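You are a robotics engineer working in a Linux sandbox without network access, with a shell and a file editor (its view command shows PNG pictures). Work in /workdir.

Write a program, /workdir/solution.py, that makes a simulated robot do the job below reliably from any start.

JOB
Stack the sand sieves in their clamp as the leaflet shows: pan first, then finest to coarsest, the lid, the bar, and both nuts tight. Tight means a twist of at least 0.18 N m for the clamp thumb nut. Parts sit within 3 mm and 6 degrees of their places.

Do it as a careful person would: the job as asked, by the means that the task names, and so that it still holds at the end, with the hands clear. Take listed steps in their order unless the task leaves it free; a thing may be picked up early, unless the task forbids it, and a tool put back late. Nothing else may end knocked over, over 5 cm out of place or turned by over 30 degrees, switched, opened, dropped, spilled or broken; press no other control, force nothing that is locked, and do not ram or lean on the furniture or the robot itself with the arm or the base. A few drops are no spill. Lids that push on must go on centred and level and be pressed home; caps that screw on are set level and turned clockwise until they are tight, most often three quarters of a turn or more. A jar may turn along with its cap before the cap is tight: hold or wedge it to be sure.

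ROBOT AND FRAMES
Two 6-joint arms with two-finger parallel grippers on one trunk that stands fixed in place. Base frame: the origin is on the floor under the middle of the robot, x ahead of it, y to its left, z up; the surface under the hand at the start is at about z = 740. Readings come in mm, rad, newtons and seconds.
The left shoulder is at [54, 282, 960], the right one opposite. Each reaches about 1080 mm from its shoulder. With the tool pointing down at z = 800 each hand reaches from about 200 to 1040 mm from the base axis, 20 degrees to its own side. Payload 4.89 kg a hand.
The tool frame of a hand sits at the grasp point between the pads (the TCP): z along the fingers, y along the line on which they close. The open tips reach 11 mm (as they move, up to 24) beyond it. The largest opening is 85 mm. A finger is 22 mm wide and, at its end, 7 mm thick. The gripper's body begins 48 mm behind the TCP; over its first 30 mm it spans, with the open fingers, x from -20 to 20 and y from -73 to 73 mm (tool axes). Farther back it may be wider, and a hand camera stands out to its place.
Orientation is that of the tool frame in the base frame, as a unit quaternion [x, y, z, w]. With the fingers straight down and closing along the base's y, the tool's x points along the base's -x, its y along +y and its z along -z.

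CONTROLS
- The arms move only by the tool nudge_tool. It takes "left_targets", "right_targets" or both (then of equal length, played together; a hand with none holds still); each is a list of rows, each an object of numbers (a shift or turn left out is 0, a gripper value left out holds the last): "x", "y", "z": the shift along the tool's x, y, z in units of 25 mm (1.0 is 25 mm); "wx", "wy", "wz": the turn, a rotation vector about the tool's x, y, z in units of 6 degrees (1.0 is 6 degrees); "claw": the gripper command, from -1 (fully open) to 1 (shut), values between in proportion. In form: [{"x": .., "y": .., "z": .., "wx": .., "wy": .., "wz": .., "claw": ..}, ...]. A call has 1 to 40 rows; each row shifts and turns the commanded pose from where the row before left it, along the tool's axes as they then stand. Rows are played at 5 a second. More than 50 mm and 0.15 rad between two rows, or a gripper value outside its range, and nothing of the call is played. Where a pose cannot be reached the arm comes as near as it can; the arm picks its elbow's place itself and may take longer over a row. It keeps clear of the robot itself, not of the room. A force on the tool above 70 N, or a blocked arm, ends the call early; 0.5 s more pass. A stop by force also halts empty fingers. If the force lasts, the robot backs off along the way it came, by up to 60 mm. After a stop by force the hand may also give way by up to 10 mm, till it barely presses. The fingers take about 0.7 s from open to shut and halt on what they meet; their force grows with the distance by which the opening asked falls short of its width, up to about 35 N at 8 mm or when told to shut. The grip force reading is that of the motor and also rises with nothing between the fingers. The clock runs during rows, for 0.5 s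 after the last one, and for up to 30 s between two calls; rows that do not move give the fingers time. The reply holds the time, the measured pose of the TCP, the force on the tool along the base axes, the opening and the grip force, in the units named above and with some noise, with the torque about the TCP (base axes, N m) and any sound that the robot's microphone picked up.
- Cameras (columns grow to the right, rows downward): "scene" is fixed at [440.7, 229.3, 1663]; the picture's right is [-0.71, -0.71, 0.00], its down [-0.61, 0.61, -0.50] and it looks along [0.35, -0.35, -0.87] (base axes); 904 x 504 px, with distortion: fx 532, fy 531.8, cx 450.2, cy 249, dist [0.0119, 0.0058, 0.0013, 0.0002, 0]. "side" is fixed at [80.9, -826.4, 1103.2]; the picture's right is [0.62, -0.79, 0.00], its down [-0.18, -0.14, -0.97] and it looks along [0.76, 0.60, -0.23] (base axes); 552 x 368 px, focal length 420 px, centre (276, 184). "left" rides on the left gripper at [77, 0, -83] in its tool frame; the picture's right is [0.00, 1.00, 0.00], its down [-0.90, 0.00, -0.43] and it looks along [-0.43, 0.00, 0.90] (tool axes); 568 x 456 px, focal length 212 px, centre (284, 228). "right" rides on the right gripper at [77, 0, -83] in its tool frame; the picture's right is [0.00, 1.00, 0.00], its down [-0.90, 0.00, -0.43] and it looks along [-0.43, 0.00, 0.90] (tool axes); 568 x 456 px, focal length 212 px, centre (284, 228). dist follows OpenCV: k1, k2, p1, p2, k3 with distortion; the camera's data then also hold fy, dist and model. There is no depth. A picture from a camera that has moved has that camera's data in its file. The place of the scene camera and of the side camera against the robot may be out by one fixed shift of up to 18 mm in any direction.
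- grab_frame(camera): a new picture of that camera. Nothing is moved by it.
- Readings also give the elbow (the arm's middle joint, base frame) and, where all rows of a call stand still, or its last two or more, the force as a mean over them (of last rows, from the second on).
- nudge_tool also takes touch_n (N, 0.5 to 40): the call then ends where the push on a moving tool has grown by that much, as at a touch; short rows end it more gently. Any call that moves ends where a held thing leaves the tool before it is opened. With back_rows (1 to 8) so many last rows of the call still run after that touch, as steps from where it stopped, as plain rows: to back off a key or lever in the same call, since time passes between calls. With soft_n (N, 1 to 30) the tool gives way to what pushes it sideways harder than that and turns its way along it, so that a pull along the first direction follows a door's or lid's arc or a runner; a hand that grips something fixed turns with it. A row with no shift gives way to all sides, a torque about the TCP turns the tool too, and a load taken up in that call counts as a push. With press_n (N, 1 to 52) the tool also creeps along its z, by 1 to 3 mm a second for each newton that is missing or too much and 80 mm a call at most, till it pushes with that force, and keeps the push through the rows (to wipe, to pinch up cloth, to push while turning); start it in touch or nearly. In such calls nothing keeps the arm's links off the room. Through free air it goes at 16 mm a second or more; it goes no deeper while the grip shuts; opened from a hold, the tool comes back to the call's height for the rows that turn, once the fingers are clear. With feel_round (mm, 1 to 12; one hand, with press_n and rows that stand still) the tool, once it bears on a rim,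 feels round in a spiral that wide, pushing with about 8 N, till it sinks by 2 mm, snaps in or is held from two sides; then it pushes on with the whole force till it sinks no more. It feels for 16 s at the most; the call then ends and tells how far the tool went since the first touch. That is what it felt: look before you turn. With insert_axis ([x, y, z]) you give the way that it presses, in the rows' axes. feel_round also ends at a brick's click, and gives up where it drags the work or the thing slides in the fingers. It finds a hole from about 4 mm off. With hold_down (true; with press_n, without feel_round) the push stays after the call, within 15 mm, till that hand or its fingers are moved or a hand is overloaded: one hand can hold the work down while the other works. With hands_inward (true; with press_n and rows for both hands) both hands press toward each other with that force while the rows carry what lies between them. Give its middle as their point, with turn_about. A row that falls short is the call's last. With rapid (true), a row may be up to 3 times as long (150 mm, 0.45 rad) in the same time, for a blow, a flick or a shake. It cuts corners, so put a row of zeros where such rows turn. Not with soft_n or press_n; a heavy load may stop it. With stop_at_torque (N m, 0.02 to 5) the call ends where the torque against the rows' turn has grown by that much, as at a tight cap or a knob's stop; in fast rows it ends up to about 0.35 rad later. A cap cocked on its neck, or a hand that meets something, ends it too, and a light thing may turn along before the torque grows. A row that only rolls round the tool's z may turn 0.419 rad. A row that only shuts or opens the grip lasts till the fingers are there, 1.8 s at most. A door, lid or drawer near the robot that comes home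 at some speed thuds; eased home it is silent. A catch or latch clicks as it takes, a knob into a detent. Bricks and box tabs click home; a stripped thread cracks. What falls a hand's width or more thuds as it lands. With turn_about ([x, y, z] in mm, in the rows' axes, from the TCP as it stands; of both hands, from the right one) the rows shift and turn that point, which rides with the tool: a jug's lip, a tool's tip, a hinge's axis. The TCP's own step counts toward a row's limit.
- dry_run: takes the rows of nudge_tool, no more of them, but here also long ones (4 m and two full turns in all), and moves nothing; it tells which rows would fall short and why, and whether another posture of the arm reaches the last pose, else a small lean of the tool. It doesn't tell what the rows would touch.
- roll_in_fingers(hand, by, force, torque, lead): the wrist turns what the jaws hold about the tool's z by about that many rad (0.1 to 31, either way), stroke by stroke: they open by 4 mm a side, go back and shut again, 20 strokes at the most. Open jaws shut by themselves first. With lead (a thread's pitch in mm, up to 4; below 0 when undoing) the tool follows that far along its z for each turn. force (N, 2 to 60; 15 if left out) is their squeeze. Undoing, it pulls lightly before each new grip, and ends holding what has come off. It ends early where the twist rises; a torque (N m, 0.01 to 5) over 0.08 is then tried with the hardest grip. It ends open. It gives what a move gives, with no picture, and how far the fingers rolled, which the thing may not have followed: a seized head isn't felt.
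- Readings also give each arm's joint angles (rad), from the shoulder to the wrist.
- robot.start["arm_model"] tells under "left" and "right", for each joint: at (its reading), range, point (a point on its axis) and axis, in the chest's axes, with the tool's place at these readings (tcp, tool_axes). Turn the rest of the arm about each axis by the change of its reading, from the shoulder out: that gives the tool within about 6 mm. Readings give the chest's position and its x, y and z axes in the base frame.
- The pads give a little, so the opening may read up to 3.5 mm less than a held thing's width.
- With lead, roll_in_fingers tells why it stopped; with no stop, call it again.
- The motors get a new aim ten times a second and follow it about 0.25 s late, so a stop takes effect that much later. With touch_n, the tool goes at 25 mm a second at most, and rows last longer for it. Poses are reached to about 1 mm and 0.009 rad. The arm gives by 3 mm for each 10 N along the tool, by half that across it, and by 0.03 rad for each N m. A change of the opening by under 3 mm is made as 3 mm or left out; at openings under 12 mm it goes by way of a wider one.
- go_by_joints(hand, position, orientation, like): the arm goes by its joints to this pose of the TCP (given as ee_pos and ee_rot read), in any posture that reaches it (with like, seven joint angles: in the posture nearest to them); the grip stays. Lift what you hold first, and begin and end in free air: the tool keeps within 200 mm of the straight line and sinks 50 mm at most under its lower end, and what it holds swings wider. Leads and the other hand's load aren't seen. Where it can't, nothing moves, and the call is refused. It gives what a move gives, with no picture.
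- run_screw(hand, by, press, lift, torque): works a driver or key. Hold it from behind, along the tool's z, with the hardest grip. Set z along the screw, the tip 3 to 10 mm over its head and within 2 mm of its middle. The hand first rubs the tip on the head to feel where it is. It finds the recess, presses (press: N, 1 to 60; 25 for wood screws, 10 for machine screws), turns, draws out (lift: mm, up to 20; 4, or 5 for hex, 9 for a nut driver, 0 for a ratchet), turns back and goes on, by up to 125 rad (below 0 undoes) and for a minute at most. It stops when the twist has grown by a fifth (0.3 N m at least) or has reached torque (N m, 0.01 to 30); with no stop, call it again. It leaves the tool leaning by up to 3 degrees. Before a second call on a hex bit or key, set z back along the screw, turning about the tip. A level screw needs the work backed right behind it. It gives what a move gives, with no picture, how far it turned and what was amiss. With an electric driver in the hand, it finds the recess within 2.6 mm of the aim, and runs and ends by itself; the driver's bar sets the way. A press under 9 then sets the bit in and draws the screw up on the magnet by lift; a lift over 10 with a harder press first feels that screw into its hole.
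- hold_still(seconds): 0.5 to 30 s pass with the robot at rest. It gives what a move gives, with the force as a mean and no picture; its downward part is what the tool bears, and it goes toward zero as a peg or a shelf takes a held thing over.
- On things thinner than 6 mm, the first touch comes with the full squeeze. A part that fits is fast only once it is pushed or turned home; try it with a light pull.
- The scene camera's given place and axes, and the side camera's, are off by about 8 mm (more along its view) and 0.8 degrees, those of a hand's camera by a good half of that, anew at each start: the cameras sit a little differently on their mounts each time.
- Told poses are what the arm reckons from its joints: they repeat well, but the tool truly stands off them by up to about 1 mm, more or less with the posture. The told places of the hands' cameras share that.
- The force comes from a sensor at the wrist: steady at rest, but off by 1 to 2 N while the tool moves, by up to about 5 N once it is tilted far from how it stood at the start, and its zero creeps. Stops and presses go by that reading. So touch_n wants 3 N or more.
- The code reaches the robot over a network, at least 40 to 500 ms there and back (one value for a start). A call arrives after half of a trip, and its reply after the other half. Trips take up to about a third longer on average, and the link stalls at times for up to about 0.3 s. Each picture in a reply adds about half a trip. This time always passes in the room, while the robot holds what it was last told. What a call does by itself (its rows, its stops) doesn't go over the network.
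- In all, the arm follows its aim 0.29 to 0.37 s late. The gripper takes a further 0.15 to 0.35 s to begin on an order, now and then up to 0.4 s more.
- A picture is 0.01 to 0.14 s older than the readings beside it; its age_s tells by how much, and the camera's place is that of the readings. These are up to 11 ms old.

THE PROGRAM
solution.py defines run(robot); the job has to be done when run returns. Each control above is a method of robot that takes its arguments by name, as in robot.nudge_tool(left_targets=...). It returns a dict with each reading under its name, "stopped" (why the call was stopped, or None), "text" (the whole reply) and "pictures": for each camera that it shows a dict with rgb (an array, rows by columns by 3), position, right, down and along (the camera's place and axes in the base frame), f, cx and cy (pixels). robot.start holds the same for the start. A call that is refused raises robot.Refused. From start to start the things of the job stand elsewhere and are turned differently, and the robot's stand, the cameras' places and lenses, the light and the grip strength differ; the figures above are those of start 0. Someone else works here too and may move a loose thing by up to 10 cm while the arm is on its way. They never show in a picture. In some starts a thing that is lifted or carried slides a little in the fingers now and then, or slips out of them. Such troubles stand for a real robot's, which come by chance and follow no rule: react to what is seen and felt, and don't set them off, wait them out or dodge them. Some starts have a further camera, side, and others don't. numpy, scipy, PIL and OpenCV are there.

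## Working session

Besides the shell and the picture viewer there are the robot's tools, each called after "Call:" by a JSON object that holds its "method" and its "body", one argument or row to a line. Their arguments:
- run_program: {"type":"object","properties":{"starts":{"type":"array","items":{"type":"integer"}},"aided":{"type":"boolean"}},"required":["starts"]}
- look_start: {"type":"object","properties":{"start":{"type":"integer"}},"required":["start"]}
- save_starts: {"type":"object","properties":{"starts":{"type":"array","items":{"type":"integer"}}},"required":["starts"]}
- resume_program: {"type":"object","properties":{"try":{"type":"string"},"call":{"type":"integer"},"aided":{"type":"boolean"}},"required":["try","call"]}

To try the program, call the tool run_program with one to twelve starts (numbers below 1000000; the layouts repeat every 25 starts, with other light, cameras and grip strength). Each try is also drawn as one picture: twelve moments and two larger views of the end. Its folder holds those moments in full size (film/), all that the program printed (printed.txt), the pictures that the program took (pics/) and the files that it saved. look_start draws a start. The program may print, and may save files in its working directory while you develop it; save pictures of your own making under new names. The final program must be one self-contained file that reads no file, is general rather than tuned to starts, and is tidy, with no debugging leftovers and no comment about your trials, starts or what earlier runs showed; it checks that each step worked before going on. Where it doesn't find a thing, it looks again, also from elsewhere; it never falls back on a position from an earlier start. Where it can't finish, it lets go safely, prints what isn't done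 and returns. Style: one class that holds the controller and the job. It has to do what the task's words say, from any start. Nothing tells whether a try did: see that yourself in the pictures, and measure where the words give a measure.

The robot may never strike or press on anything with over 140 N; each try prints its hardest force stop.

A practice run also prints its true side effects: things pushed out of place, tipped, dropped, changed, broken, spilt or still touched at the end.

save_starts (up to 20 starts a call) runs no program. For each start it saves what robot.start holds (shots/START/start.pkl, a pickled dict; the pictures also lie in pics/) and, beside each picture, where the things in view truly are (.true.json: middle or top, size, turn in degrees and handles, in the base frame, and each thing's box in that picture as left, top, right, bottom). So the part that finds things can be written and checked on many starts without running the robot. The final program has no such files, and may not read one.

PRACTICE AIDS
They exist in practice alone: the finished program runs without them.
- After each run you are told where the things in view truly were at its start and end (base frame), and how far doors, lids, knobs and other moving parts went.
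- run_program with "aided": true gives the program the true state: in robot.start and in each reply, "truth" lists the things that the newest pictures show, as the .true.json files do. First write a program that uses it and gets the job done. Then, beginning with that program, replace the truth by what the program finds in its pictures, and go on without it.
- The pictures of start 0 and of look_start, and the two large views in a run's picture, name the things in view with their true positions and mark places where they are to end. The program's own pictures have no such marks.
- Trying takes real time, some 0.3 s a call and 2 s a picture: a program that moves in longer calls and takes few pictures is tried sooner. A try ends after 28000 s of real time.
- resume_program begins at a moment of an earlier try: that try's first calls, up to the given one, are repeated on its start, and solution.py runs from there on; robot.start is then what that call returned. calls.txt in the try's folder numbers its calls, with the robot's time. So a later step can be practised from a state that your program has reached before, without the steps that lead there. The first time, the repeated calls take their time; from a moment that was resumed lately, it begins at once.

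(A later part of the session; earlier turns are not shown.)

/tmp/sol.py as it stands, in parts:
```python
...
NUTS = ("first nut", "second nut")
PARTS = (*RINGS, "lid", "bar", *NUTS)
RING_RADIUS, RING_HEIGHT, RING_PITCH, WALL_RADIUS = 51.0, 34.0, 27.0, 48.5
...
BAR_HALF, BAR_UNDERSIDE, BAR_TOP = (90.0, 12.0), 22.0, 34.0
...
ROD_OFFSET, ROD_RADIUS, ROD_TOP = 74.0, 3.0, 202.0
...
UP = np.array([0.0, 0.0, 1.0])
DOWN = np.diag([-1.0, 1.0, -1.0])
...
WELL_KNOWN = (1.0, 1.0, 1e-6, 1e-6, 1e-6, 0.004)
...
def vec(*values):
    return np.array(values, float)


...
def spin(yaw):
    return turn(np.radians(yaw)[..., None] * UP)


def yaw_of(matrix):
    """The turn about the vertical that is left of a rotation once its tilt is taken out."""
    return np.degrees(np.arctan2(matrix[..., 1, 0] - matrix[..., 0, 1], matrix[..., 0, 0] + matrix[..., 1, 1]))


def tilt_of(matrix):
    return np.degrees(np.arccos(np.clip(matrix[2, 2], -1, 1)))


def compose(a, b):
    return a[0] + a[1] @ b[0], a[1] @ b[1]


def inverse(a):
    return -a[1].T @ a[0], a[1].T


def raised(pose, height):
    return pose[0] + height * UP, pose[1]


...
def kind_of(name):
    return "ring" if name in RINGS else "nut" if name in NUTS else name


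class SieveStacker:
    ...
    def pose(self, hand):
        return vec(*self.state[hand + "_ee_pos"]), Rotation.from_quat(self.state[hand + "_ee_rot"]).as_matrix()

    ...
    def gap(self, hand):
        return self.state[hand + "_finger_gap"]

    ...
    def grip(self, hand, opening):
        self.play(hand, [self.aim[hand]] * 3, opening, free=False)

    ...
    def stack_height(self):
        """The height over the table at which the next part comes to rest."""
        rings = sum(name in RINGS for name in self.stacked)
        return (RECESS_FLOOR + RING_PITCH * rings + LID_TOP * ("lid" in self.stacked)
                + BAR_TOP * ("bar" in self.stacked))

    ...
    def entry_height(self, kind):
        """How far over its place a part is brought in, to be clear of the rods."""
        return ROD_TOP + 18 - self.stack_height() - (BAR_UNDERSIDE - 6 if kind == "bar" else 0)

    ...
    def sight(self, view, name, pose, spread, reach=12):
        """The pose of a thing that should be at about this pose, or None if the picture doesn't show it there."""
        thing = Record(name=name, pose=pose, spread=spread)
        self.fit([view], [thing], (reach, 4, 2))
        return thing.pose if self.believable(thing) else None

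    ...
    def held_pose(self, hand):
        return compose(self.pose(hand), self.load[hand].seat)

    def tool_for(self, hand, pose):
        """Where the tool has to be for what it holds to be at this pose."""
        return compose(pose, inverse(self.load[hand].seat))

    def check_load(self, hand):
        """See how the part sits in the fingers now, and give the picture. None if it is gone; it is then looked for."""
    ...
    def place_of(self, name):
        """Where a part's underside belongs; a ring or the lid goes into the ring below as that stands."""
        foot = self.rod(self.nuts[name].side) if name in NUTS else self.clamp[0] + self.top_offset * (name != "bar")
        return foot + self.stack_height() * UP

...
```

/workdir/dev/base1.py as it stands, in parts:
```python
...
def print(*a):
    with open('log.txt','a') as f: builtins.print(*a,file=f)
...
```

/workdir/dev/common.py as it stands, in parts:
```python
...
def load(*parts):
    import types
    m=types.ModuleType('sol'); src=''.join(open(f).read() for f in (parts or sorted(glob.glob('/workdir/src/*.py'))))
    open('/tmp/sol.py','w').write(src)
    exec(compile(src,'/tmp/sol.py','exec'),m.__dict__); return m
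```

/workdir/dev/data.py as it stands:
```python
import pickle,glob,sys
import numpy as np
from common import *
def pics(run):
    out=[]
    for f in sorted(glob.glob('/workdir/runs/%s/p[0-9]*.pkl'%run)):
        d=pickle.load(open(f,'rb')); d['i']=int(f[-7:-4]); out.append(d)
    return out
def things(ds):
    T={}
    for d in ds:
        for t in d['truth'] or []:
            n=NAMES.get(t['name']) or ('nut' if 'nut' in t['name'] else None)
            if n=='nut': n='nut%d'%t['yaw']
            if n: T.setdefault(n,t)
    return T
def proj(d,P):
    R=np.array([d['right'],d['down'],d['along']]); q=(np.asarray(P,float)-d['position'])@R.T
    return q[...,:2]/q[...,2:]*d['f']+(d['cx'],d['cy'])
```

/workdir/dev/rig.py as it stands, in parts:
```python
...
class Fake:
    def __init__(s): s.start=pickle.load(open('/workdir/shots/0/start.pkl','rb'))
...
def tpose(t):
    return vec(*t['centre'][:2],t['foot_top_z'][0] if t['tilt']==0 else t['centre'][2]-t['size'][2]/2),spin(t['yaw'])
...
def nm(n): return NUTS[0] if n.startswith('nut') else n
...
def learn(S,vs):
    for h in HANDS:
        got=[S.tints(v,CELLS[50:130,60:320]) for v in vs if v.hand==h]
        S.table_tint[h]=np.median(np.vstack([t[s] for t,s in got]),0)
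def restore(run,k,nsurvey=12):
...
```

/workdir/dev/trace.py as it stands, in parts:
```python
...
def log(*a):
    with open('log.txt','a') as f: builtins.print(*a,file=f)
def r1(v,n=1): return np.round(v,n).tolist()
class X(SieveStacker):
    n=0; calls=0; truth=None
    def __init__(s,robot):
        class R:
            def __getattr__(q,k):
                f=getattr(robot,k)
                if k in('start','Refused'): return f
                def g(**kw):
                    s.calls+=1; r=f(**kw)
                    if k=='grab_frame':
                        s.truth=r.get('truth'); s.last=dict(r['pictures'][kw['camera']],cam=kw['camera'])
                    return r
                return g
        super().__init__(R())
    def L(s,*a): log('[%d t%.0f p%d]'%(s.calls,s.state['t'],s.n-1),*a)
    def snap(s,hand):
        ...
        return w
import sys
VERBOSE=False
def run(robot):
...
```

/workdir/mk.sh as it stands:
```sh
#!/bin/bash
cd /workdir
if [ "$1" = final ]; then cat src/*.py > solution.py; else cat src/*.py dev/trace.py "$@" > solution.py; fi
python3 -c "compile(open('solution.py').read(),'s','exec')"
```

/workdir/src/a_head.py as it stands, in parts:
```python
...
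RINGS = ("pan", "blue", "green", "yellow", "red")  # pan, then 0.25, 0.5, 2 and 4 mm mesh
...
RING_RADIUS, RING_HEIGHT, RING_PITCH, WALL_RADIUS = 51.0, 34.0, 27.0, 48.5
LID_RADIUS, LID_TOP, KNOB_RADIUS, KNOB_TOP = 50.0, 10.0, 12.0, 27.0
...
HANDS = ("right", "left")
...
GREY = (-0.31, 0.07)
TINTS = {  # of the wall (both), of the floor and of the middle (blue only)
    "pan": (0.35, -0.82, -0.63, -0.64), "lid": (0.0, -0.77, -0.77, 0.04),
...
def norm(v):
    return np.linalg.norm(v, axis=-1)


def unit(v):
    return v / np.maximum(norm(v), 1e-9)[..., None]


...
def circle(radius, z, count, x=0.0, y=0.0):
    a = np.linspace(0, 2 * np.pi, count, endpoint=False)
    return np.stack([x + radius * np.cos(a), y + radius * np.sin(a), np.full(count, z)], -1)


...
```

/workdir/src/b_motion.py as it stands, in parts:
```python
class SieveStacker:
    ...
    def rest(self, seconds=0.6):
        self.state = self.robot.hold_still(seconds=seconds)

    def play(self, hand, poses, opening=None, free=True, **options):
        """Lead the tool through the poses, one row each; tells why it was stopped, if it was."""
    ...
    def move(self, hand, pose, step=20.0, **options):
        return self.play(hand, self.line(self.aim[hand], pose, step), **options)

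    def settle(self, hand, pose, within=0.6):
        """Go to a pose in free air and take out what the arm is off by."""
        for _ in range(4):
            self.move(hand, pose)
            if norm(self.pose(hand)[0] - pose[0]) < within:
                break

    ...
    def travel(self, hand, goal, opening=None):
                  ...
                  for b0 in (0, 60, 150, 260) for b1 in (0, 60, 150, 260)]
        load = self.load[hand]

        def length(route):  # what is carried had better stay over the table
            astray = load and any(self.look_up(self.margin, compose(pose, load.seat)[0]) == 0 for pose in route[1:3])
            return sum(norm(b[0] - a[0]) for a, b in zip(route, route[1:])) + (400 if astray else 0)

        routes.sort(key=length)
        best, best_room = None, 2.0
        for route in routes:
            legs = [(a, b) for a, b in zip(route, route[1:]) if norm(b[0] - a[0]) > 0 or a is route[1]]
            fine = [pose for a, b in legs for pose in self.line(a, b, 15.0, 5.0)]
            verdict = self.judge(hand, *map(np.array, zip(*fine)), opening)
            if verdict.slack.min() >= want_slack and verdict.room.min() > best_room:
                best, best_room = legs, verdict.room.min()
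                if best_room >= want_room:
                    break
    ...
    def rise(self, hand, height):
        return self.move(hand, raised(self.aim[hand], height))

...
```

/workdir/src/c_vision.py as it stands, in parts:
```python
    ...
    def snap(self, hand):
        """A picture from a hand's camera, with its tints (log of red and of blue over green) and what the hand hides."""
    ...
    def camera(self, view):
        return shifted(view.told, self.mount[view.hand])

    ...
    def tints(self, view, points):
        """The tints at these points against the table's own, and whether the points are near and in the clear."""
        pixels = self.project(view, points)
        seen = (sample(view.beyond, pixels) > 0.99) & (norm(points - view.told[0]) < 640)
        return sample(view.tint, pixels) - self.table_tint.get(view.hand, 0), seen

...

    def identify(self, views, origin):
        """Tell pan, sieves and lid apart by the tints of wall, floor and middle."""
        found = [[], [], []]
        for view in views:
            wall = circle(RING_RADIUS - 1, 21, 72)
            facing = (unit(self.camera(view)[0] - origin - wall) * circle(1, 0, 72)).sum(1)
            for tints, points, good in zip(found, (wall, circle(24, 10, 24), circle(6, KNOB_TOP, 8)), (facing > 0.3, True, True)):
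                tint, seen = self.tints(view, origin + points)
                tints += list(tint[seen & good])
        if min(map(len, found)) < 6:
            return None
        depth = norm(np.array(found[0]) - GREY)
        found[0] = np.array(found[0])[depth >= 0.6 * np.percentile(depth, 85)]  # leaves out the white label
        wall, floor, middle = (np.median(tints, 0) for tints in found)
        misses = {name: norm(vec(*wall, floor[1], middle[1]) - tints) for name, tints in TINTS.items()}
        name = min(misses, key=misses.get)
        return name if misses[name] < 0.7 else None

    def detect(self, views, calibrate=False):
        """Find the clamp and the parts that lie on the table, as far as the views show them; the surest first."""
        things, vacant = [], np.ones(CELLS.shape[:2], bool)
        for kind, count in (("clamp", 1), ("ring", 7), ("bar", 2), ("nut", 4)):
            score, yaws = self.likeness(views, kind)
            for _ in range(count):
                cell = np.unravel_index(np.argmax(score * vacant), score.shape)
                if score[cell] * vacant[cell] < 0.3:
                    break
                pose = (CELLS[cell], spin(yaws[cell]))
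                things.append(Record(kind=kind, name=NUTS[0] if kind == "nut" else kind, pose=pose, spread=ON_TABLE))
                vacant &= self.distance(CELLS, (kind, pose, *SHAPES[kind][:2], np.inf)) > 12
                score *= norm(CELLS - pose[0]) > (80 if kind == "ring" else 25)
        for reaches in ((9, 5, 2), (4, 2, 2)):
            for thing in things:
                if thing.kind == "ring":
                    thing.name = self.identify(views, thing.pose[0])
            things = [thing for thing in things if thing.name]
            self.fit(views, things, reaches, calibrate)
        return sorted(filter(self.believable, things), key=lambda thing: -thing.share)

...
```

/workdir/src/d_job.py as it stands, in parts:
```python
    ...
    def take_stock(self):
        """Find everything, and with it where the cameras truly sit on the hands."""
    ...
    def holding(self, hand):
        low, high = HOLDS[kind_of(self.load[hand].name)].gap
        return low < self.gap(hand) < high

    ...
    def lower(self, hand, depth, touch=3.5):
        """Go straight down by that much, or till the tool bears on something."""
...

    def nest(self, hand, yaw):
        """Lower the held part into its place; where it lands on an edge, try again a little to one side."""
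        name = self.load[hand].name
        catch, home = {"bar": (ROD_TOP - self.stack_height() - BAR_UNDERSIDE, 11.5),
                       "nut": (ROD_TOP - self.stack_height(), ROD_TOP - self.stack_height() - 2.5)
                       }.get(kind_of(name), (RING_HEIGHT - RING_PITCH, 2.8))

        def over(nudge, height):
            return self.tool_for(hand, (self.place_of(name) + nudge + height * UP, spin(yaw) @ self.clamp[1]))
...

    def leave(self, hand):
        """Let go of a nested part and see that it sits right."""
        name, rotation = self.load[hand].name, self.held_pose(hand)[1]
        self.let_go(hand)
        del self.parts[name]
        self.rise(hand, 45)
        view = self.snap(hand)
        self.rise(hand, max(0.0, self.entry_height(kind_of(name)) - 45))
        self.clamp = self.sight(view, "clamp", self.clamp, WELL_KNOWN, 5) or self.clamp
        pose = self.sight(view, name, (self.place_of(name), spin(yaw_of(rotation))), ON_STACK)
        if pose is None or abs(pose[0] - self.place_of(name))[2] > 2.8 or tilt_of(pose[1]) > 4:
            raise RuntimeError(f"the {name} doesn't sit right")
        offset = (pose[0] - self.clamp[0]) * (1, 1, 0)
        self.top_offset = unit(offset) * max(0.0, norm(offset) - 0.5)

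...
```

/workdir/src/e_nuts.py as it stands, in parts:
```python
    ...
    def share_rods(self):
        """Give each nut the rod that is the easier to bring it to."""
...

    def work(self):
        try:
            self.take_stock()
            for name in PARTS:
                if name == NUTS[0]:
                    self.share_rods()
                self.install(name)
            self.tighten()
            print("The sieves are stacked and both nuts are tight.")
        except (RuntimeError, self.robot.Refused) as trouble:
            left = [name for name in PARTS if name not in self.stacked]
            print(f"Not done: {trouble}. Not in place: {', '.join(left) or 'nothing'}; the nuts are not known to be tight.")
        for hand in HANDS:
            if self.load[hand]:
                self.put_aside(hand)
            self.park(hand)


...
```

```bash
cd /workdir; python3 - <<'E'
p='src/a_head.py'; s=open(p).read()
old=s[s.index('TINTS = {'):s.index("SHAPES")]
s=s.replace(old,'''BANDS = {"blue": (-0.55, 0.6), "green": (-0.82, -0.47), "yellow": (0.02, -1.55), "red": (1.0, -0.19)}
BRASS = -0.33  # brass is less blue than this
'''); open(p,'w').write(s)
p='src/c_vision.py'; s=open(p).read()
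old=s[s.index("    def identify"):s.index("    def detect")]
new='''    def identify(self, views, origin):
        """Tell pan and lid by their brass floor, the lid by its knob, and a sieve by the colour of its band."""
        wall, floor, middle = [], [], []
        for view in views:
            band = circle(RING_RADIUS - 1, 21, 72)
            facing = (unit(self.camera(view)[0] - origin - band) * circle(1, 0, 72)).sum(1)
            for found, points, good in ((wall, band, facing > 0.28), (floor, circle(24, 10, 24), True),
                                        (middle, circle(6, KNOB_TOP, 8), True)):
                tint, seen = self.tints(view, origin + points)
                found += list(tint[seen & good])
        if min(len(floor), len(middle)) < 6:
            return None
        if np.median(floor, 0)[1] < BRASS:
            return "pan" if np.median(middle, 0)[1] < BRASS else "lid"
        votes = sorted((sum(norm(tint - colour) < 0.38 for tint in wall), name) for name, colour in BANDS.items())
        return votes[-1][1] if votes[-1][0] > 4 + 3 * votes[-2][0] else None

'''
s=s.replace(old,new)
s=s.replace('''        for reaches in ((9, 5, 2), (4, 2, 2)):
''','''        for reaches, in_doubt in (((9, 5, 2), RINGS[1]), ((4, 2, 2), None)):
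''').replace("self.identify(views, thing.pose[0])\n","self.identify(views, thing.pose[0]) or in_doubt\n")
open(p,'w').write(s)
E
cd dev; cat > det.py <<'E'
from rig import *
import os
for run in sorted(os.listdir('../runs')):
    if run[:3] not in('017','018'): continue
    S=new(); ds=[d for d in pics(run) if d['tag']=='survey' or d['i']<12]
    vs=[snap(S,d) for d in ds if d['cam'] in HANDS]; learn(S,vs); T=things(ds); th=S.detect(vs,True)
    out=[]
    for n,x in T.items():
        if not any(norm(t.pose[0]-tpose(x)[0])<4 and nm(n)==t.name for t in th): out.append((n,tpose(x)[0],S.identify(vs,tpose(x)[0])))
    wrong=[(n,S.identify([v],tpose(x)[0])) for n,x in T.items() if n in RINGS+('lid',) for v in vs]
    print(run,len(vs),len(th),out,'single: wrong',[w for w in wrong if w[1] and w[0]!=w[1]],'right',sum(a==b for a,b in wrong))
E
python3 det.py
```

```text
017_start50 12 10 [] single: wrong [] right 32
017_start51 12 10 [] single: wrong [] right 32
017_start52 12 10 [] single: wrong [] right 32
017_start53 12 10 [] single: wrong [] right 20
017_start54 12 10 [] single: wrong [('yellow', 'lid')] right 21
017_start55 12 10 [] single: wrong [] right 33
017_start56 12 10 [] single: wrong [] right 32
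017_start57 12 10 [] single: wrong [] right 34
017_start58 12 10 [] single: wrong [] right 30
017_start59 12 10 [] single: wrong [('pan', 'lid')] right 28
018_start78 12 10 [] single: wrong [('red', 'lid')] right 23
018_start82 12 10 [] single: wrong [] right 32
```

```bash
cd /workdir; python3 - <<'E'
p='src/c_vision.py'; s=open(p).read()
s=s.replace('''            for found, points, good in ((wall, band, facing > 0.28), (floor, circle(24, 10, 24), True),
                                        (middle, circle(6, KNOB_TOP, 8), True)):
''','''            steep = unit(self.camera(view)[0] - origin)[2] > 0.7
            for found, points, good in ((wall, band, facing > 0.28), (floor, circle(24, 10, 24), steep),
                                        (middle, circle(6, KNOB_TOP, 8), steep)):
''')
open(p,'w').write(s)
p='src/b_motion.py'; s=open(p).read()
s=s.replace("best, best_room = None, 2.0","best, best_room = None, min(2.0, want_room)")
open(p,'w').write(s)
p='dev/trace.py'; s=open(p).read()
s=s.replace("import sys\nVERBOSE",'''    def dump(s,tag):
        d={k:v for k,v in vars(s).items() if k not in('robot','state','last','truth')}
        d['clutter']=d['clutter'].astype(np.float16); d['margin']=d['margin'].astype(np.float16)
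        pickle.dump(d,open('state_%d.pkl'%s.calls,'wb'))
    def install(s,name): s.dump(name); return super().install(name)
    def tighten(s): s.dump('t'); s.L('TIGHTEN'); return super().tighten()
def revive(robot,path):
    s=X.__new__(X); vars(s).update(pickle.load(open(path,'rb'))); s.clutter=s.clutter.astype(np.float32); s.margin=s.margin.astype(float)
    s.robot=s.wrap(robot); s.state=robot.start; s.n=0; s.calls=getattr(s,'calls',0)
    return s
import sys
VERBOSE''')
s=s.replace('''    def __init__(s,robot):
        class R:''','''    def __init__(s,robot): super().__init__(s.wrap(robot))
    def wrap(s,robot):
        class R:''').replace("        super().__init__(R())\n","        return R()\n")
open(p,'w').write(s)
E
cd dev; python3 det.py | cut -c1-100; cat > t.py <<'E'
from rig import *
for run,k,call in (('018_start78',70,264),('018_start82',63,259)):
    S,vs=restore(run,k,24 if '78' in run else 12); S.calls=call
    pickle.dump({k:v for k,v in vars(S).items() if k not in('robot','state')},open(f'/workdir/runs/{run}/state_{call}.pkl','wb')); print(S.stacked,list(S.parts),S.load)
E
python3 t.py | cut -c1-200
cat > x1.py <<'E'

def run(robot):
    s=revive(robot,'/workdir/runs/018_start78/state_264.pkl'); h='right'
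    s.aim={k:s.pose(k) for k in HANDS}
    yaw=yaw_of(s.held_pose(h)[1])-yaw_of(s.clamp[1]); yaw=180*round(yaw/180)
    def show(tag):
        s.rest(0.5); p=s.held_pose(h)
        s.L(tag,r1((p[0]-s.place_of('bar'))@s.clamp[1]),'yaw %.2f'%(yaw_of(p[1]@s.clamp[1].T)),'F',s.state[h+'_ft_force'],'T',s.state[h+'_ft_torque'])
    def feel(r=3):
        s.play(h,[s.aim[h]]*3,press_n=8,feel_round=r,insert_axis=[float(v) for v in -s.aim[h][1][2]]); s.aim[h]=s.pose(h); show('felt')
    show('start'); feel()
    for dx,dy,dyaw in ((0,1,0),(0,-1,0),(1,0,0),(-1,0,0),(0,0,.6),(0,0,-.6),(2,2,0),(0,0,1.2)):
        over=lambda z:s.tool_for(h,(s.place_of('bar')+s.clamp[1]@vec(dx,dy,z),spin(yaw+dyaw)@s.clamp[1]))
        s.rise(h,14-(s.held_pose(h)[0]-s.place_of('bar'))[2]); s.check_load(h)
        s.settle(h,over(13),0.4); show('--- over %s'%((dx,dy,dyaw),))
        s.move(h,raised(s.aim[h],-17),1.0,touch_n=4,free=False); show('touch')
        if (s.held_pose(h)[0]-s.place_of('bar'))[2]>3: feel()
    s.check_load(h)
E
cd ..; ./mk.sh dev/x1.py
```

```text
017_start50 12 10 [] single: wrong [] right 27
017_start51 12 10 [] single: wrong [] right 25
017_start52 12 10 [] single: wrong [] right 28
017_start53 12 10 [] single: wrong [] right 16
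017_start54 12 10 [] single: wrong [] right 17
017_start55 12 10 [] single: wrong [] right 22
017_start56 12 10 [] single: wrong [] right 24
017_start57 12 10 [] single: wrong [] right 28
017_start58 12 10 [] single: wrong [] right 27
017_start59 12 10 [] single: wrong [('pan', 'lid')] right 22
018_start78 12 10 [] single: wrong [] right 19
018_start82 12 10 [] single: wrong [] right 25
['pan', 'blue', 'green', 'yellow', 'red', 'lid'] ['first nut', 'second nut'] {'right': namespace(name='bar', seat=(array([-0.94,  0.1 , 45.99]), array([[-1.  , -0.  ,  0.01],
       [-0.  ,  1.  , -0.01],
       [-0.01, -0.01, -1.  ]]))), 'left': None}
['pan', 'blue', 'green', 'yellow', 'red', 'lid', 'bar'] ['first nut', 'second nut'] {'right': None, 'left': None}
```

Call:
{"method": "resume_program", "body": {
  "try": "018_start78",
  "call": 264,
  "aided": true
}}

```text
start 78: the program ran to its end; ended at 554 s after 101 calls; force stops 0; side effects: sieve bar is still touched; picture: runs/020_start78/film.png
truly, at the start (base frame, mm): sieve clamp middle [765.0, -236.0, 841.0], turned -98.0 degrees; catch pan middle [692.0, -456.0, 757.0], turned -74.0 degrees; blue sieve middle [832.0, -29.0, 757.0], turned -63.0 degrees; green sieve middle [717.0, -627.0, 757.0], turned 14.0 degrees; yellow sieve middle [694.0, 244.0, 757.0], turned -85.0 degrees; red sieve middle [872.0, -564.0, 757.0], turned -135.0 degrees; sieve lid middle [678.0, 52.0, 753.0], turned -77.0 degrees; clamp bar middle [637.0, -185.0, 757.0], turned 101.0 degrees; clamp thumb nut middle [819.0, 100.0, 747.0], turned -1.0 degrees; clamp thumb nut middle [921.0, -398.0, 747.0], turned 60.0 degrees
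truly, at the end (base frame, mm): sieve clamp middle [765.0, -236.0, 841.0], turned -98.0 degrees; catch pan middle [764.0, -236.0, 769.0], turned 24.0 degrees; blue sieve middle [764.0, -236.0, 796.0], turned -54.0 degrees; green sieve middle [764.0, -237.0, 823.0], turned 127.0 degrees; yellow sieve middle [765.0, -237.0, 850.0], turned -7.0 degrees; red sieve middle [766.0, -237.0, 877.0], turned -80.0 degrees; sieve lid middle [765.0, -237.0, 900.0], turned -77.0 degrees; clamp bar middle [765.0, -237.0, 923.0], turned -97.0 degrees; clamp thumb nut middle [819.0, 100.0, 747.0], turned -1.0 degrees; clamp thumb nut middle [921.0, -398.0, 747.0], turned 60.0 degrees; sieve leaflet middle [1108.0, -328.0, 873.0], turned -88.0 degrees
```

```bash
cd /workdir; cut -c1-230 runs/020_start78/log.txt
```

```text
[265 t422 p-1] start [0.3, -0.1, 8.5] yaw 0.20 F [-0.4, 0.6, -0.1] T [-0.11, -0.02, 0.01]
[266 t427 p-1]    feel ['the right tool went since the first touch: [-0.3, 1.3, -8.7]']
[267 t428 p-1] felt [2.1, 0.9, -0.3] yaw 0.52 F [0.4, 0.3, 0.2] T [0.02, 0.07, 0.03]
[275 t436 p0] --- over (0, 1, 0) [0.6, 1.2, 13.0] yaw -0.19 F [0.5, 4.6, -0.5] T [-0.03, 0.12, -0.04]
[276 t437 p0]    STOP run stopped in row 3 (right hand): the force on the tool changed by as much as was asked; the commanded pose now l F [1.9, 3.5, -2.4] gap 23.9
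[277 t438 p0] touch [0.7, 0.3, 12.3] yaw -0.11 F [2.2, 3.3, -2.1] T [0.04, 0.09, 0.02]
[278 t443 p0]    feel ['the right tool went since the first touch: [0.5, 0.4, -8.7]']
[279 t444 p0] felt [0.7, 0.2, -0.5] yaw -0.12 F [0.3, 0.0, 0.7] T [-0.04, -0.01, 0.01]
[287 t451 p1] --- over (0, -1, 0) [0.6, -0.2, 13.0] yaw -0.04 F [-6.3, 2.2, -0.1] T [0.06, 0.14, -0.03]
[288 t453 p1]    STOP run stopped in row 4 (right hand): the force on the tool changed by as much as was asked; the commanded pose now l F [-3.3, 1.5, -2.2] gap 23.9
[289 t454 p1] touch [0.6, -0.4, 11.1] yaw -0.04 F [-4.0, 4.5, -1.8] T [0.12, 0.06, -0.02]
[290 t459 p1]    feel ['the right tool went since the first touch: [-0.2, 1.5, -5.7]']
[291 t460 p1] felt [0.3, -0.2, 2.5] yaw 0.28 F [-0.1, 0.0, 0.5] T [-0.11, 0.01, 0.01]
[299 t467 p2] --- over (1, 0, 0) [0.6, 0.1, 12.9] yaw -0.09 F [-0.2, 0.0, -1.2] T [-0.01, 0.0, 0.03]
[300 t469 p2]    STOP run stopped in row 7 (right hand): the force on the tool changed by as much as was asked; the commanded pose now l F [0.2, 0.0, 0.1] gap 23.9
[301 t470 p2] touch [1.4, -0.4, 9.8] yaw -0.02 F [0.3, 0.2, -1.2] T [0.01, 0.04, 0.04]
[302 t474 p2]    feel ['the right tool went since the first touch: [-0.3, 0.7, -8.7]']
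[303 t475 p2] felt [1.5, 0.4, -0.0] yaw -0.18 F [0.7, 0.4, 0.3] T [-0.12, 0.08, 0.03]
[311 t482 p3] --- over (-1, 0, 0) [0.8, 0.3, 13.3] yaw 0.20 F [1.3, 15.0, -3.0] T [0.29, -0.07, -0.03]
[312 t483 p3]    STOP run stopped in row 4 (right hand): the force on the tool changed by as much as was asked; the commanded pose now l F [0.1, 1.5, -1.1] gap 23.9
[313 t484 p3] touch [0.6, 0.2, 12.4] yaw 0.19 F [-0.2, 0.4, -0.9] T [-0.05, -0.05, 0.02]
[314 t488 p3]    feel ['the right tool went since the first touch: [0.6, 1.0, -8.6]']
[315 t489 p3] felt [1.8, 0.1, -0.5] yaw 0.03 F [0.1, 0.1, 0.7] T [-0.05, 0.01, 0.01]
[323 t496 p4] --- over (0, 0, 0.6) [0.6, 0.3, 13.4] yaw 0.47 F [-1.9, 4.1, -0.9] T [0.03, 0.08, -0.2]
[324 t498 p4]    STOP run stopped in row 7 (right hand): the force on the tool changed by as much as was asked; the commanded pose now l F [-0.9, 0.9, -1.9] gap 23.9
[325 t499 p4] touch [0.5, 0.2, 9.2] yaw 0.47 F [-0.9, 3.7, -0.8] T [0.03, 0.11, -0.13]
[326 t504 p4]    feel ['the right tool went since the first touch: [-0.3, 1.2, -8.6]']
[327 t505 p4] felt [1.5, 0.3, -0.2] yaw 0.63 F [-0.1, -0.5, 0.2] T [-0.02, 0.01, 0.01]
[335 t512 p5] --- over (0, 0, -0.6) [0.5, 0.2, 12.9] yaw -0.65 F [-1.6, 4.1, -1.3] T [-0.12, 0.04, 0.18]
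[336 t514 p5]    STOP run stopped in row 6 (right hand): the force on the tool changed by as much as was asked; the commanded pose now l F [-0.1, 0.4, -1.3] gap 23.9
[337 t515 p5] touch [0.5, 0.1, 9.6] yaw -0.64 F [-1.2, 3.5, -0.8] T [0.01, 0.0, 0.03]
[338 t520 p5]    feel ['the right tool went since the first touch: [0.3, 1.3, -8.7]']
[339 t521 p5] felt [2.0, 0.3, -0.4] yaw -0.40 F [0.2, -0.2, 0.4] T [-0.04, 0.0, 0.02]
[347 t528 p6] --- over (2, 2, 0) [1.8, 1.5, 13.1] yaw -0.09 F [2.9, -0.9, -1.6] T [-0.03, -0.05, 0.02]
[348 t530 p6]    STOP run stopped in row 8 (right hand): the force on the tool changed by as much as was asked; the commanded pose now l F [0.5, -0.1, -1.3] gap 23.9
[349 t531 p6] touch [2.0, 1.5, 8.7] yaw -0.01 F [4.0, 0.6, -0.9] T [-0.01, -0.05, 0.01]
[350 t536 p6]    feel ['the right tool went since the first touch: [1.2, -0.9, -8.6]']
[351 t537 p6] felt [1.3, 0.5, -0.3] yaw -0.01 F [0.3, -0.1, 0.5] T [0.03, 0.0, 0.01]
[359 t544 p7] --- over (0, 0, 1.2) [0.5, 0.9, 13.1] yaw 1.08 F [-5.6, 3.2, -1.5] T [0.02, 0.08, -0.44]
[360 t546 p7]    STOP run stopped in row 6 (right hand): the force on the tool changed by as much as was asked; the commanded pose now l F [-2.7, 2.3, -1.9] gap 23.9
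[361 t547 p7] touch [0.8, 0.3, 10.1] yaw 1.16 F [-5.4, 4.9, -0.5] T [0.06, 0.14, -0.43]
[362 t552 p7]    feel ['the right tool went since the first touch: [-0.7, -0.4, 0.0]']
[363 t553 p7] felt [-0.0, -0.0, 8.2] yaw 2.05 F [1.9, 1.0, -1.4] T [0.04, 0.02, -0.51]
[364 t553 p8]    see check_load bar OK q0.80 n52 d [0.8, 0.1, 1.7] [-0.1, -1.4, -1.0] at [765.6, -234.6, 906.9] tilt 1.8 true [765.0, -237.0, 923.0] 1
```

```bash
cd /workdir; python3 - <<'E'
p='src/d_job.py'; s=open(p).read()
old=s[s.index("    def nest("):s.index("    def leave(")]
new='''    def height_left(self, hand):
        return (self.held_pose(hand)[0] - self.place_of(self.load[hand].name))[2]

    def feel_in(self, hand, depth, home):
        """Lower a part with holes onto the rods, feeling round wherever it catches."""
        self.move(hand, raised(self.aim[hand], -depth), 1.0, touch_n=4, free=False)
        for _ in range(3):
            if not self.holding(hand) or self.height_left(hand) < home:
                break
            self.play(hand, [self.aim[hand]] * 3, press_n=7, feel_round=4, insert_axis=(-self.aim[hand][1][2]).tolist())
            self.aim[hand] = self.pose(hand)

    def nest(self, hand, yaw):
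        """Lower the held part into its place; where it lands on an edge, try again a little to one side."""
        name, rod = self.load[hand].name, ROD_TOP - self.stack_height()
        kind = kind_of(name)
        catch, home = {"bar": (rod - BAR_UNDERSIDE, 4.0), "nut": (rod, rod - 2.5)}.get(kind, (RING_HEIGHT - RING_PITCH, 2.8))
        if kind in ("bar", "nut"):
            tries = [(0, twist) for twist in (0, 0, 0.5, -0.5, 1, -1)]
        else:
            tries = [(nudge, 0) for nudge in (0, 0, *circle(1.5, 0, 6), *circle(3.0, 0, 10))]

        def over(height, nudge=0, twist=0):
            return self.tool_for(hand, (self.place_of(name) + nudge + height * UP, spin(yaw + twist) @ self.clamp[1]))

        for offsets in tries:
            self.move(hand, over(catch + 9, *offsets), 6, touch_n=8)
            view = self.check_load(hand)
            if view is None:
                return False
            self.clamp = self.sight(view, "clamp", self.clamp, WELL_KNOWN, 5) or self.clamp
            self.settle(hand, over(catch + 4, *offsets), 0.5)
            if kind in ("bar", "nut"):
                self.feel_in(hand, catch + 8, home)
            else:
                self.lower(hand, catch + 8)
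            if self.check_load(hand) is None:
                return False
            if self.height_left(hand) < home:
                return True
            self.rise(hand, max(0.0, catch + 4 - self.height_left(hand)))
        self.move(hand, over(self.entry_height(kind)))
        return False

'''
s=s.replace(old,new); open(p,'w').write(s)
p='src/e_nuts.py'; s=open(p).read()
s=s.replace('''    def work(self):
        try:
            self.take_stock()
            for name in PARTS:
                if name == NUTS[0]:
                    self.share_rods()
                self.install(name)
            self.tighten()
''','''    def assemble(self):
        for name in PARTS[len(self.stacked):]:
            if name == NUTS[0]:
                self.share_rods()
            self.install(name)
        self.tighten()

    def work(self):
        try:
            self.take_stock()
            self.assemble()
'''); open(p,'w').write(s)
E
cat > res.sh <<'E'
#!/bin/bash
# res.sh RUN CALL : build a solution that resumes from that saved state
cd /workdir
cat > dev/x_res.py <<F

def run(robot):
    s=revive(robot,'/workdir/runs/$1/state_$2.pkl'); s.aim={k:s.pose(k) for k in HANDS}; s.take_stock=lambda:None; t0=time.time()
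    X.dump=lambda s,t,f=X.dump:(vars(s).pop('take_stock',0),f(s,t))
    try: s.work()
    except Exception: log(traceback.format_exc()); raise
    s.L('END',s.stacked,'%.0fs'%(time.time()-t0))
F
./mk.sh dev/x_res.py $3
E
chmod +x res.sh; ./res.sh 018_start82 259
```

```text
(no output)
```

Call:
{"method": "resume_program", "body": {
  "try": "018_start82",
  "call": 259,
  "aided": true
}}

```text
start 82: the program ran to its end; ended at 2144 s after 1254 calls; force stops 0; side effects: none; picture: runs/021_start82/film.png
truly, at the start (base frame, mm): sieve clamp middle [887.0, -148.0, 841.0], turned 2.0 degrees; catch pan middle [721.0, -322.0, 757.0], turned 99.0 degrees; blue sieve middle [999.0, 85.0, 757.0], turned -83.0 degrees; green sieve middle [745.0, -529.0, 757.0], turned -157.0 degrees; yellow sieve middle [838.0, 250.0, 757.0], turned 122.0 degrees; red sieve middle [941.0, -329.0, 757.0], turned -94.0 degrees; sieve lid middle [752.0, 8.0, 753.0], turned 87.0 degrees; clamp bar middle [697.0, -154.0, 757.0], turned -122.0 degrees; clamp thumb nut middle [874.0, 18.0, 747.0], turned -159.0 degrees; clamp thumb nut middle [895.0, -585.0, 747.0], turned 130.0 degrees
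truly, at the end (base frame, mm): sieve clamp middle [878.0, -133.0, 841.0], turned -4.0 degrees; catch pan middle [878.0, -133.0, 769.0], turned 102.0 degrees; blue sieve middle [878.0, -134.0, 796.0], turned -114.0 degrees; green sieve middle [878.0, -133.0, 823.0], turned -125.0 degrees; yellow sieve middle [878.0, -133.0, 850.0], turned 17.0 degrees; red sieve middle [878.0, -132.0, 877.0], turned -105.0 degrees; sieve lid middle [877.0, -132.0, 900.0], turned 76.0 degrees; clamp bar middle [877.0, -133.0, 915.0], turned 176.0 degrees; clamp thumb nut middle [951.0, -138.0, 941.0], turned 108.0 degrees; clamp thumb nut middle [804.0, -128.0, 937.0], turned 161.0 degrees
Not done: the nuts didn't come tight. Not in place: nothing; the nuts are not known to be tight.
```

```bash
cd /workdir; ls runs | tail -3; wc -l runs/021_start82/log.txt; head -64 runs/021_start82/log.txt | sed 's/stopped in row/row/; s/ (right hand)//' | cut -c1-190
```

```text
018_start82
020_start78
021_start82
630 runs/021_start82/log.txt
[259 t409 p-1] PLAN first nut ('right', 'lean', 30, 30, 50, False, 'cost 3.3') 0.1s
[259 t409 p-1] PLAN second nut ('right', 'lean', 0, -15, 50, False, 'cost 0.5') 0.1s
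[259 t409 p-1] PLAN first nut ('left', 'lean', 30, -15, 10, False, 'cost 3.2') 0.1s
[259 t409 p-1] PLAN second nut ('right', 'lean', 20, -15, 60, False, 'cost 3.0') 0.1s
[259 t409 p-1] PLAN first nut ('right', 'lean', 30, 30, 50, False, 'cost 3.3') 0.1s
[280 t440 p4]    STOP feel_in row 12: the force on the tool changed by as much as was asked; the commanded pose now  F [0.3, 0.6, -0.3] gap 27.2
[283 t445 p5]    STOP start_nut row 12: the torque grew by the amount asked; the commanded pose is now the measured on F [-0.5, 2.7, 1.2] gap 27.2
[289 t458 p5]    STOP start_nut row 14: the torque grew by the amount asked; the commanded pose is now the measured on F [-1.0, -2.8, 2.1] gap 27.9
[291 t460 p5]    fir turned 193 yaw -33 [-40..70] [-0.85, -0.89, 2.25, 0.06] o [961.2, -144.8, 935.7] gap 27.9
[294 t464 p5]    fir turned 200 yaw -40 [-40..70] [1.35, 1.02, 2.6, 0.12] o [961.0, -144.8, 935.7] gap 27.9
[296 t467 p5] PLAN second nut ('right', 'lean', 0, -15, 50, False, 'cost 0.5') 0.1s
[315 t496 p10]    STOP feel_in row 11: the force on the tool changed by as much as was asked; the commanded pose now  F [0.5, 0.1, 0.3] gap 27.5
[326 t520 p11]    sec turned 270 yaw -40 [-40..140] [0.13, -4.45, 0.4, 0.03] o [813.2, -149.3, 935.8] gap 27.5
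[334 t539 p11]    sec turned 450 yaw -40 [-40..140] [1.17, -5.93, 1.25, 0.01] o [812.9, -149.6, 935.3] gap 27.2
[342 t558 p11]    sec turned 630 yaw -40 [-40..140] [1.61, -4.19, 1.7, 0.02] o [812.6, -150.1, 934.8] gap 27.2
[350 t578 p11]    sec turned 810 yaw -40 [-40..140] [-1.19, -5.36, 1.65, 0.04] o [812.5, -150.6, 934.3] gap 27.2
[358 t598 p11]    sec turned 990 yaw -40 [-40..140] [-0.51, -6.1, 1.7, 0.01] o [812.1, -150.9, 933.8] gap 27.2
[366 t617 p11]    sec turned 1170 yaw -40 [-40..140] [-1.14, -5.58, 2.05, 0.01] o [811.6, -151.3, 933.3] gap 27.2
[374 t637 p11]    sec turned 1350 yaw -40 [-40..140] [-0.74, -9.48, 2.0, 0.02] o [811.2, -151.7, 932.8] gap 27.2
[382 t656 p11]    sec turned 1530 yaw -40 [-40..140] [-0.97, -8.82, 1.85, 0.04] o [810.7, -152.2, 932.3] gap 27.2
[390 t676 p11]    sec turned 1710 yaw -40 [-40..140] [-1.04, -8.43, 1.95, 0.03] o [810.2, -152.7, 931.8] gap 27.2
[398 t695 p11]    sec turned 1890 yaw -40 [-40..140] [-1.02, -9.07, 1.25, 0.01] o [809.6, -153.1, 931.3] gap 27.2
[406 t713 p11]    sec turned 1980 yaw 50 [-40..140] [-8.56, 2.29, 0.8, 0.04] o [809.1, -153.6, 931.0] gap 27.2
[408 t716 p11] TIGHTEN
[416 t731 p11]    STOP tighten row 13: the torque grew by the amount asked; the commanded pose is now the measured on F [-0.8, -1.2, 1.6] gap 27.2
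[418 t734 p11]    fir turned 296 yaw -26 [-40..70] [-1.05, -0.41, 2.05, 0.06] o [961.2, -144.9, 935.4] gap 27.2
[421 t737 p11]    fir turned 310 yaw -40 [-40..70] [-1.34, 2.35, 2.15, 0.12] o [961.1, -144.8, 935.4] gap 27.2
[429 t750 p11]    fir turned 330 yaw 50 [-40..70] [2.75, -4.95, 0.1, 0.06] o [961.1, -144.6, 935.3] gap 27.5
[432 t755 p11]    fir turned 380 yaw 0 [-40..70] [-0.08, -2.16, 1.8, 0.1] o [961.7, -144.7, 935.2] gap 27.2
[436 t766 p11]    STOP tighten row 7: the force on the tool changed by as much as was asked; the commanded pose now l F [0.0, 0.0, 1.8] gap 38.4
[444 t782 p11]    sec turned 2160 yaw -40 [-40..140] [-0.48, 19.21, -0.8, 0.01] o [808.5, -154.0, 930.5] gap 27.2
[456 t806 p11]    fir turned 490 yaw -40 [-40..70] [-10.15, 1.63, 2.25, 0.11] o [961.7, -144.9, 934.9] gap 26.9
[464 t819 p11]    fir turned 510 yaw 50 [-40..70] [-0.49, 5.02, 0.25, 0.08] o [961.3, -144.3, 934.8] gap 27.5
[467 t824 p11]    fir turned 560 yaw 0 [-40..70] [-2.15, 5.95, 1.15, 0.14] o [960.8, -144.0, 934.7] gap 27.2
[479 t852 p11]    sec turned 2340 yaw -40 [-40..140] [-1.05, 11.7, 0.05, 0.04] o [808.9, -153.4, 930.0] gap 27.2
[489 t874 p11]    STOP tighten row 12: the torque grew by the amount asked; the commanded pose is now the measured on F [-1.3, -1.1, 1.8] gap 27.2
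[491 t876 p11]    fir turned 649 yaw -19 [-40..70] [-0.79, 0.57, 1.6, 0.09] o [960.6, -143.4, 934.4] gap 27.2
[494 t880 p11]    fir turned 669 yaw -39 [-40..70] [-5.56, 3.18, 1.85, 0.17] o [960.6, -143.4, 934.4] gap 27.2
[502 t894 p11]    fir turned 689 yaw 50 [-40..70] [-2.95, 4.69, 0.4, 0.08] o [960.3, -142.8, 934.3] gap 27.5
[505 t898 p11]    fir turned 740 yaw -1 [-40..70] [1.15, 4.86, 1.5, 0.13] o [959.8, -142.7, 934.2] gap 27.5
[515 t922 p11]    STOP tighten row 18: the torque grew by the amount asked; the commanded pose is now the measured on F [1.4, 1.5, 0.3] gap 27.2
[517 t925 p11]    sec turned 2476 yaw 4 [-40..140] [1.39, 0.58, -0.35, -0.02] o [809.2, -152.8, 929.7] gap 27.2
[518 t926 p11]    STOP tighten row 3: the torque grew by the amount asked; the commanded pose is now the measured one F [0.3, 0.7, 0.8] gap 27.2
[520 t928 p11]    sec turned 2480 yaw -0 [-40..140] [0.96, 0.13, -0.25, -0.04] o [809.4, -152.7, 929.6] gap 27.2
[521 t929 p11]    STOP tighten row 3: the torque grew by the amount asked; the commanded pose is now the measured one F [0.4, 0.3, 0.3] gap 27.2
[523 t932 p11]    sec turned 2485 yaw -5 [-40..140] [1.06, 0.2, -0.35, -0.03] o [809.5, -152.7, 929.6] gap 27.2
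[524 t933 p11]    STOP tighten row 3: the torque grew by the amount asked; the commanded pose is now the measured one F [0.7, 0.4, 0.5] gap 27.2
[526 t935 p11]    sec turned 2489 yaw -8 [-40..140] [1.14, 0.69, -0.25, -0.03] o [809.6, -152.7, 929.6] gap 27.2
[527 t936 p11]    STOP tighten row 3: the torque grew by the amount asked; the commanded pose is now the measured one F [0.8, 0.4, 0.3] gap 27.2
[529 t938 p11]    sec turned 2492 yaw -12 [-40..140] [1.19, 0.32, -0.1, -0.04] o [809.7, -152.7, 929.6] gap 27.2
[530 t940 p11]    STOP tighten row 3: the torque grew by the amount asked; the commanded pose is now the measured one F [0.8, 0.2, 0.3] gap 27.2
[532 t942 p11]    sec turned 2495 yaw -15 [-40..140] [1.27, 0.42, -0.65, -0.04] o [809.8, -152.7, 929.6] gap 27.2
[533 t943 p11]    STOP tighten row 3: the torque grew by the amount asked; the commanded pose is now the measured one F [0.7, 0.4, 0.4] gap 27.2
[535 t945 p11]    sec turned 2497 yaw -17 [-40..140] [1.41, 0.64, -0.45, -0.06] o [810.0, -152.7, 929.6] gap 27.2
[536 t946 p11]    STOP tighten row 2: the torque grew by the amount asked; the commanded pose is now the measured one F [0.5, 0.5, 0.5] gap 27.2
[538 t949 p11]    sec turned 2499 yaw -19 [-40..140] [1.08, 0.5, -0.35, -0.04] o [810.1, -152.6, 929.6] gap 27.2
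[539 t950 p11]    STOP tighten row 3: the torque grew by the amount asked; the commanded pose is now the measured one F [1.0, 0.2, 0.7] gap 27.2
[541 t952 p11]    sec turned 2501 yaw -21 [-40..140] [1.39, 0.21, -0.05, 0.05] o [810.2, -152.6, 929.6] gap 27.2
[542 t953 p11]    STOP tighten row 3: the torque grew by the amount asked; the commanded pose is now the measured one F [0.1, 0.1, 0.4] gap 27.2
[544 t955 p11]    sec turned 2506 yaw -25 [-40..140] [1.03, 0.08, -0.55, -0.06] o [810.4, -152.7, 929.6] gap 26.9
[545 t956 p11]    STOP tighten row 2: the torque grew by the amount asked; the commanded pose is now the measured one F [0.3, -0.1, 0.6] gap 27.2
[547 t959 p11]    sec turned 2508 yaw -27 [-40..140] [1.19, 0.45, -0.4, -0.04] o [810.5, -152.7, 929.6] gap 27.2
[548 t960 p11]    STOP tighten row 2: the torque grew by the amount asked; the commanded pose is now the measured one F [0.8, 0.0, 0.4] gap 27.2
[550 t962 p11]    sec turned 2510 yaw -29 [-40..140] [1.79, 0.28, -0.25, -0.04] o [810.6, -152.7, 929.6] gap 27.2
```

```bash
cd /workdir; cat > dev/x2.py <<'E'

def run(robot):
    s=revive(robot,'/workdir/runs/018_start82/state_259.pkl'); s.aim={k:s.pose(k) for k in HANDS}
    s.share_rods(); h='right'
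    def tr():
        s.snap(h); return [t['centre']+[t['yaw']] for t in s.truth if 'nut' in t['name'] and t['centre'][2]>900 or t['name']=='sieve clamp']
    def exp(h):
        o,R=s.held_pose(h); yaw=yaw_of(R); g=compose(inverse((o,spin(yaw))),s.pose(h)); lean=tilt_of(s.pose(h)[1]@DOWN)
        s.L('seat',r1(s.load[h].seat[0],2),'o',r1(o),'lean',r1(lean),tr()); s.load[h]=None
        T=lambda y:compose((o,spin(float(y))),g)
        def show(tag):
            c=compose(s.pose(h),inverse(g))
            s.L(tag,'yaw %.1f'%yaw_of(c[1]),'off',r1(c[0]-o),'tilt %.1f'%tilt_of(c[1]),'F',s.state[h+'_ft_force'],'T',s.state[h+'_ft_torque'],s.gap(h))
        def swing(a,b,**k): s.play(h,[T(y) for y in np.linspace(a,b,int(abs(a-b)/8)+2)[1:]]+[T(b)]*3,free=False,**k)
        show('on'); hi,lo=(70,-40) if lean>5 else (120,-40)
        s.grip(h,38); show('open'); swing(yaw,hi); show('back')
        for i in range(2):
            s.grip(h,0); show(' shut'); swing(hi,lo); show(' turned'); s.grip(h,38); show(' open'); swing(lo,hi); show(' back')
        s.L(tr())
        for i in range(4): s.rest(0.5 if i<2 else 3); show('rest')
        ax=g[1].T@UP; about=inverse(g)[0].tolist()
        def rows(a): 
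            n=int(abs(a)/8)+1
            return [dict(zip(('wx','wy','wz'),(ax*a/n/6).tolist())) for _ in range(n)]
        for i in range(2):
            s.state=s.robot.nudge_tool(right_targets=[{'claw':1}]+rows(lo-hi)+[{}]*3,turn_about=about,soft_n=2); show('soft turned')
            s.state=s.robot.nudge_tool(right_targets=[{'claw':1-76/85}]+rows(hi-lo),turn_about=about); show('  back')
        for i in range(2):
            s.state=s.robot.nudge_tool(right_targets=[{'claw':1}]+rows(-110)+[{'claw':1-76/85}]+rows(110),turn_about=about); show('cycle')
        s.L(tr())
        s.aim[h]=s.pose(h); s.rise(h,35)
    s.start_nut=exp; X.dump=lambda *a:0
    for n in NUTS: s.install(n)
E
./mk.sh dev/x2.py
```

```text
(no output)
```

Call:
{"method": "resume_program", "body": {
  "try": "018_start82",
  "call": 259,
  "aided": true
}}

```text
start 82: the program ran to its end; ended at 644 s after 100 calls; force stops 0; side effects: none; picture: runs/022_start82/film.png
truly, at the start (base frame, mm): sieve clamp middle [887.0, -148.0, 841.0], turned 2.0 degrees; catch pan middle [721.0, -322.0, 757.0], turned 99.0 degrees; blue sieve middle [999.0, 85.0, 757.0], turned -83.0 degrees; green sieve middle [745.0, -529.0, 757.0], turned -157.0 degrees; yellow sieve middle [838.0, 250.0, 757.0], turned 122.0 degrees; red sieve middle [941.0, -329.0, 757.0], turned -94.0 degrees; sieve lid middle [752.0, 8.0, 753.0], turned 87.0 degrees; clamp bar middle [697.0, -154.0, 757.0], turned -122.0 degrees; clamp thumb nut middle [874.0, 18.0, 747.0], turned -159.0 degrees; clamp thumb nut middle [895.0, -585.0, 747.0], turned 130.0 degrees
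truly, at the end (base frame, mm): sieve clamp middle [887.0, -148.0, 841.0], turned 2.0 degrees; catch pan middle [887.0, -149.0, 769.0], turned 107.0 degrees; blue sieve middle [887.0, -149.0, 796.0], turned -109.0 degrees; green sieve middle [887.0, -149.0, 823.0], turned -120.0 degrees; yellow sieve middle [887.0, -148.0, 850.0], turned 22.0 degrees; red sieve middle [886.0, -148.0, 877.0], turned -99.0 degrees; sieve lid middle [886.0, -148.0, 900.0], turned 82.0 degrees; clamp bar middle [886.0, -149.0, 914.0], turned -178.0 degrees; clamp thumb nut middle [961.0, -146.0, 942.0], turned -71.0 degrees; clamp thumb nut middle [813.0, -151.0, 941.0], turned 55.0 degrees; sieve leaflet middle [1160.0, -264.0, 873.0], turned -86.0 degrees
```

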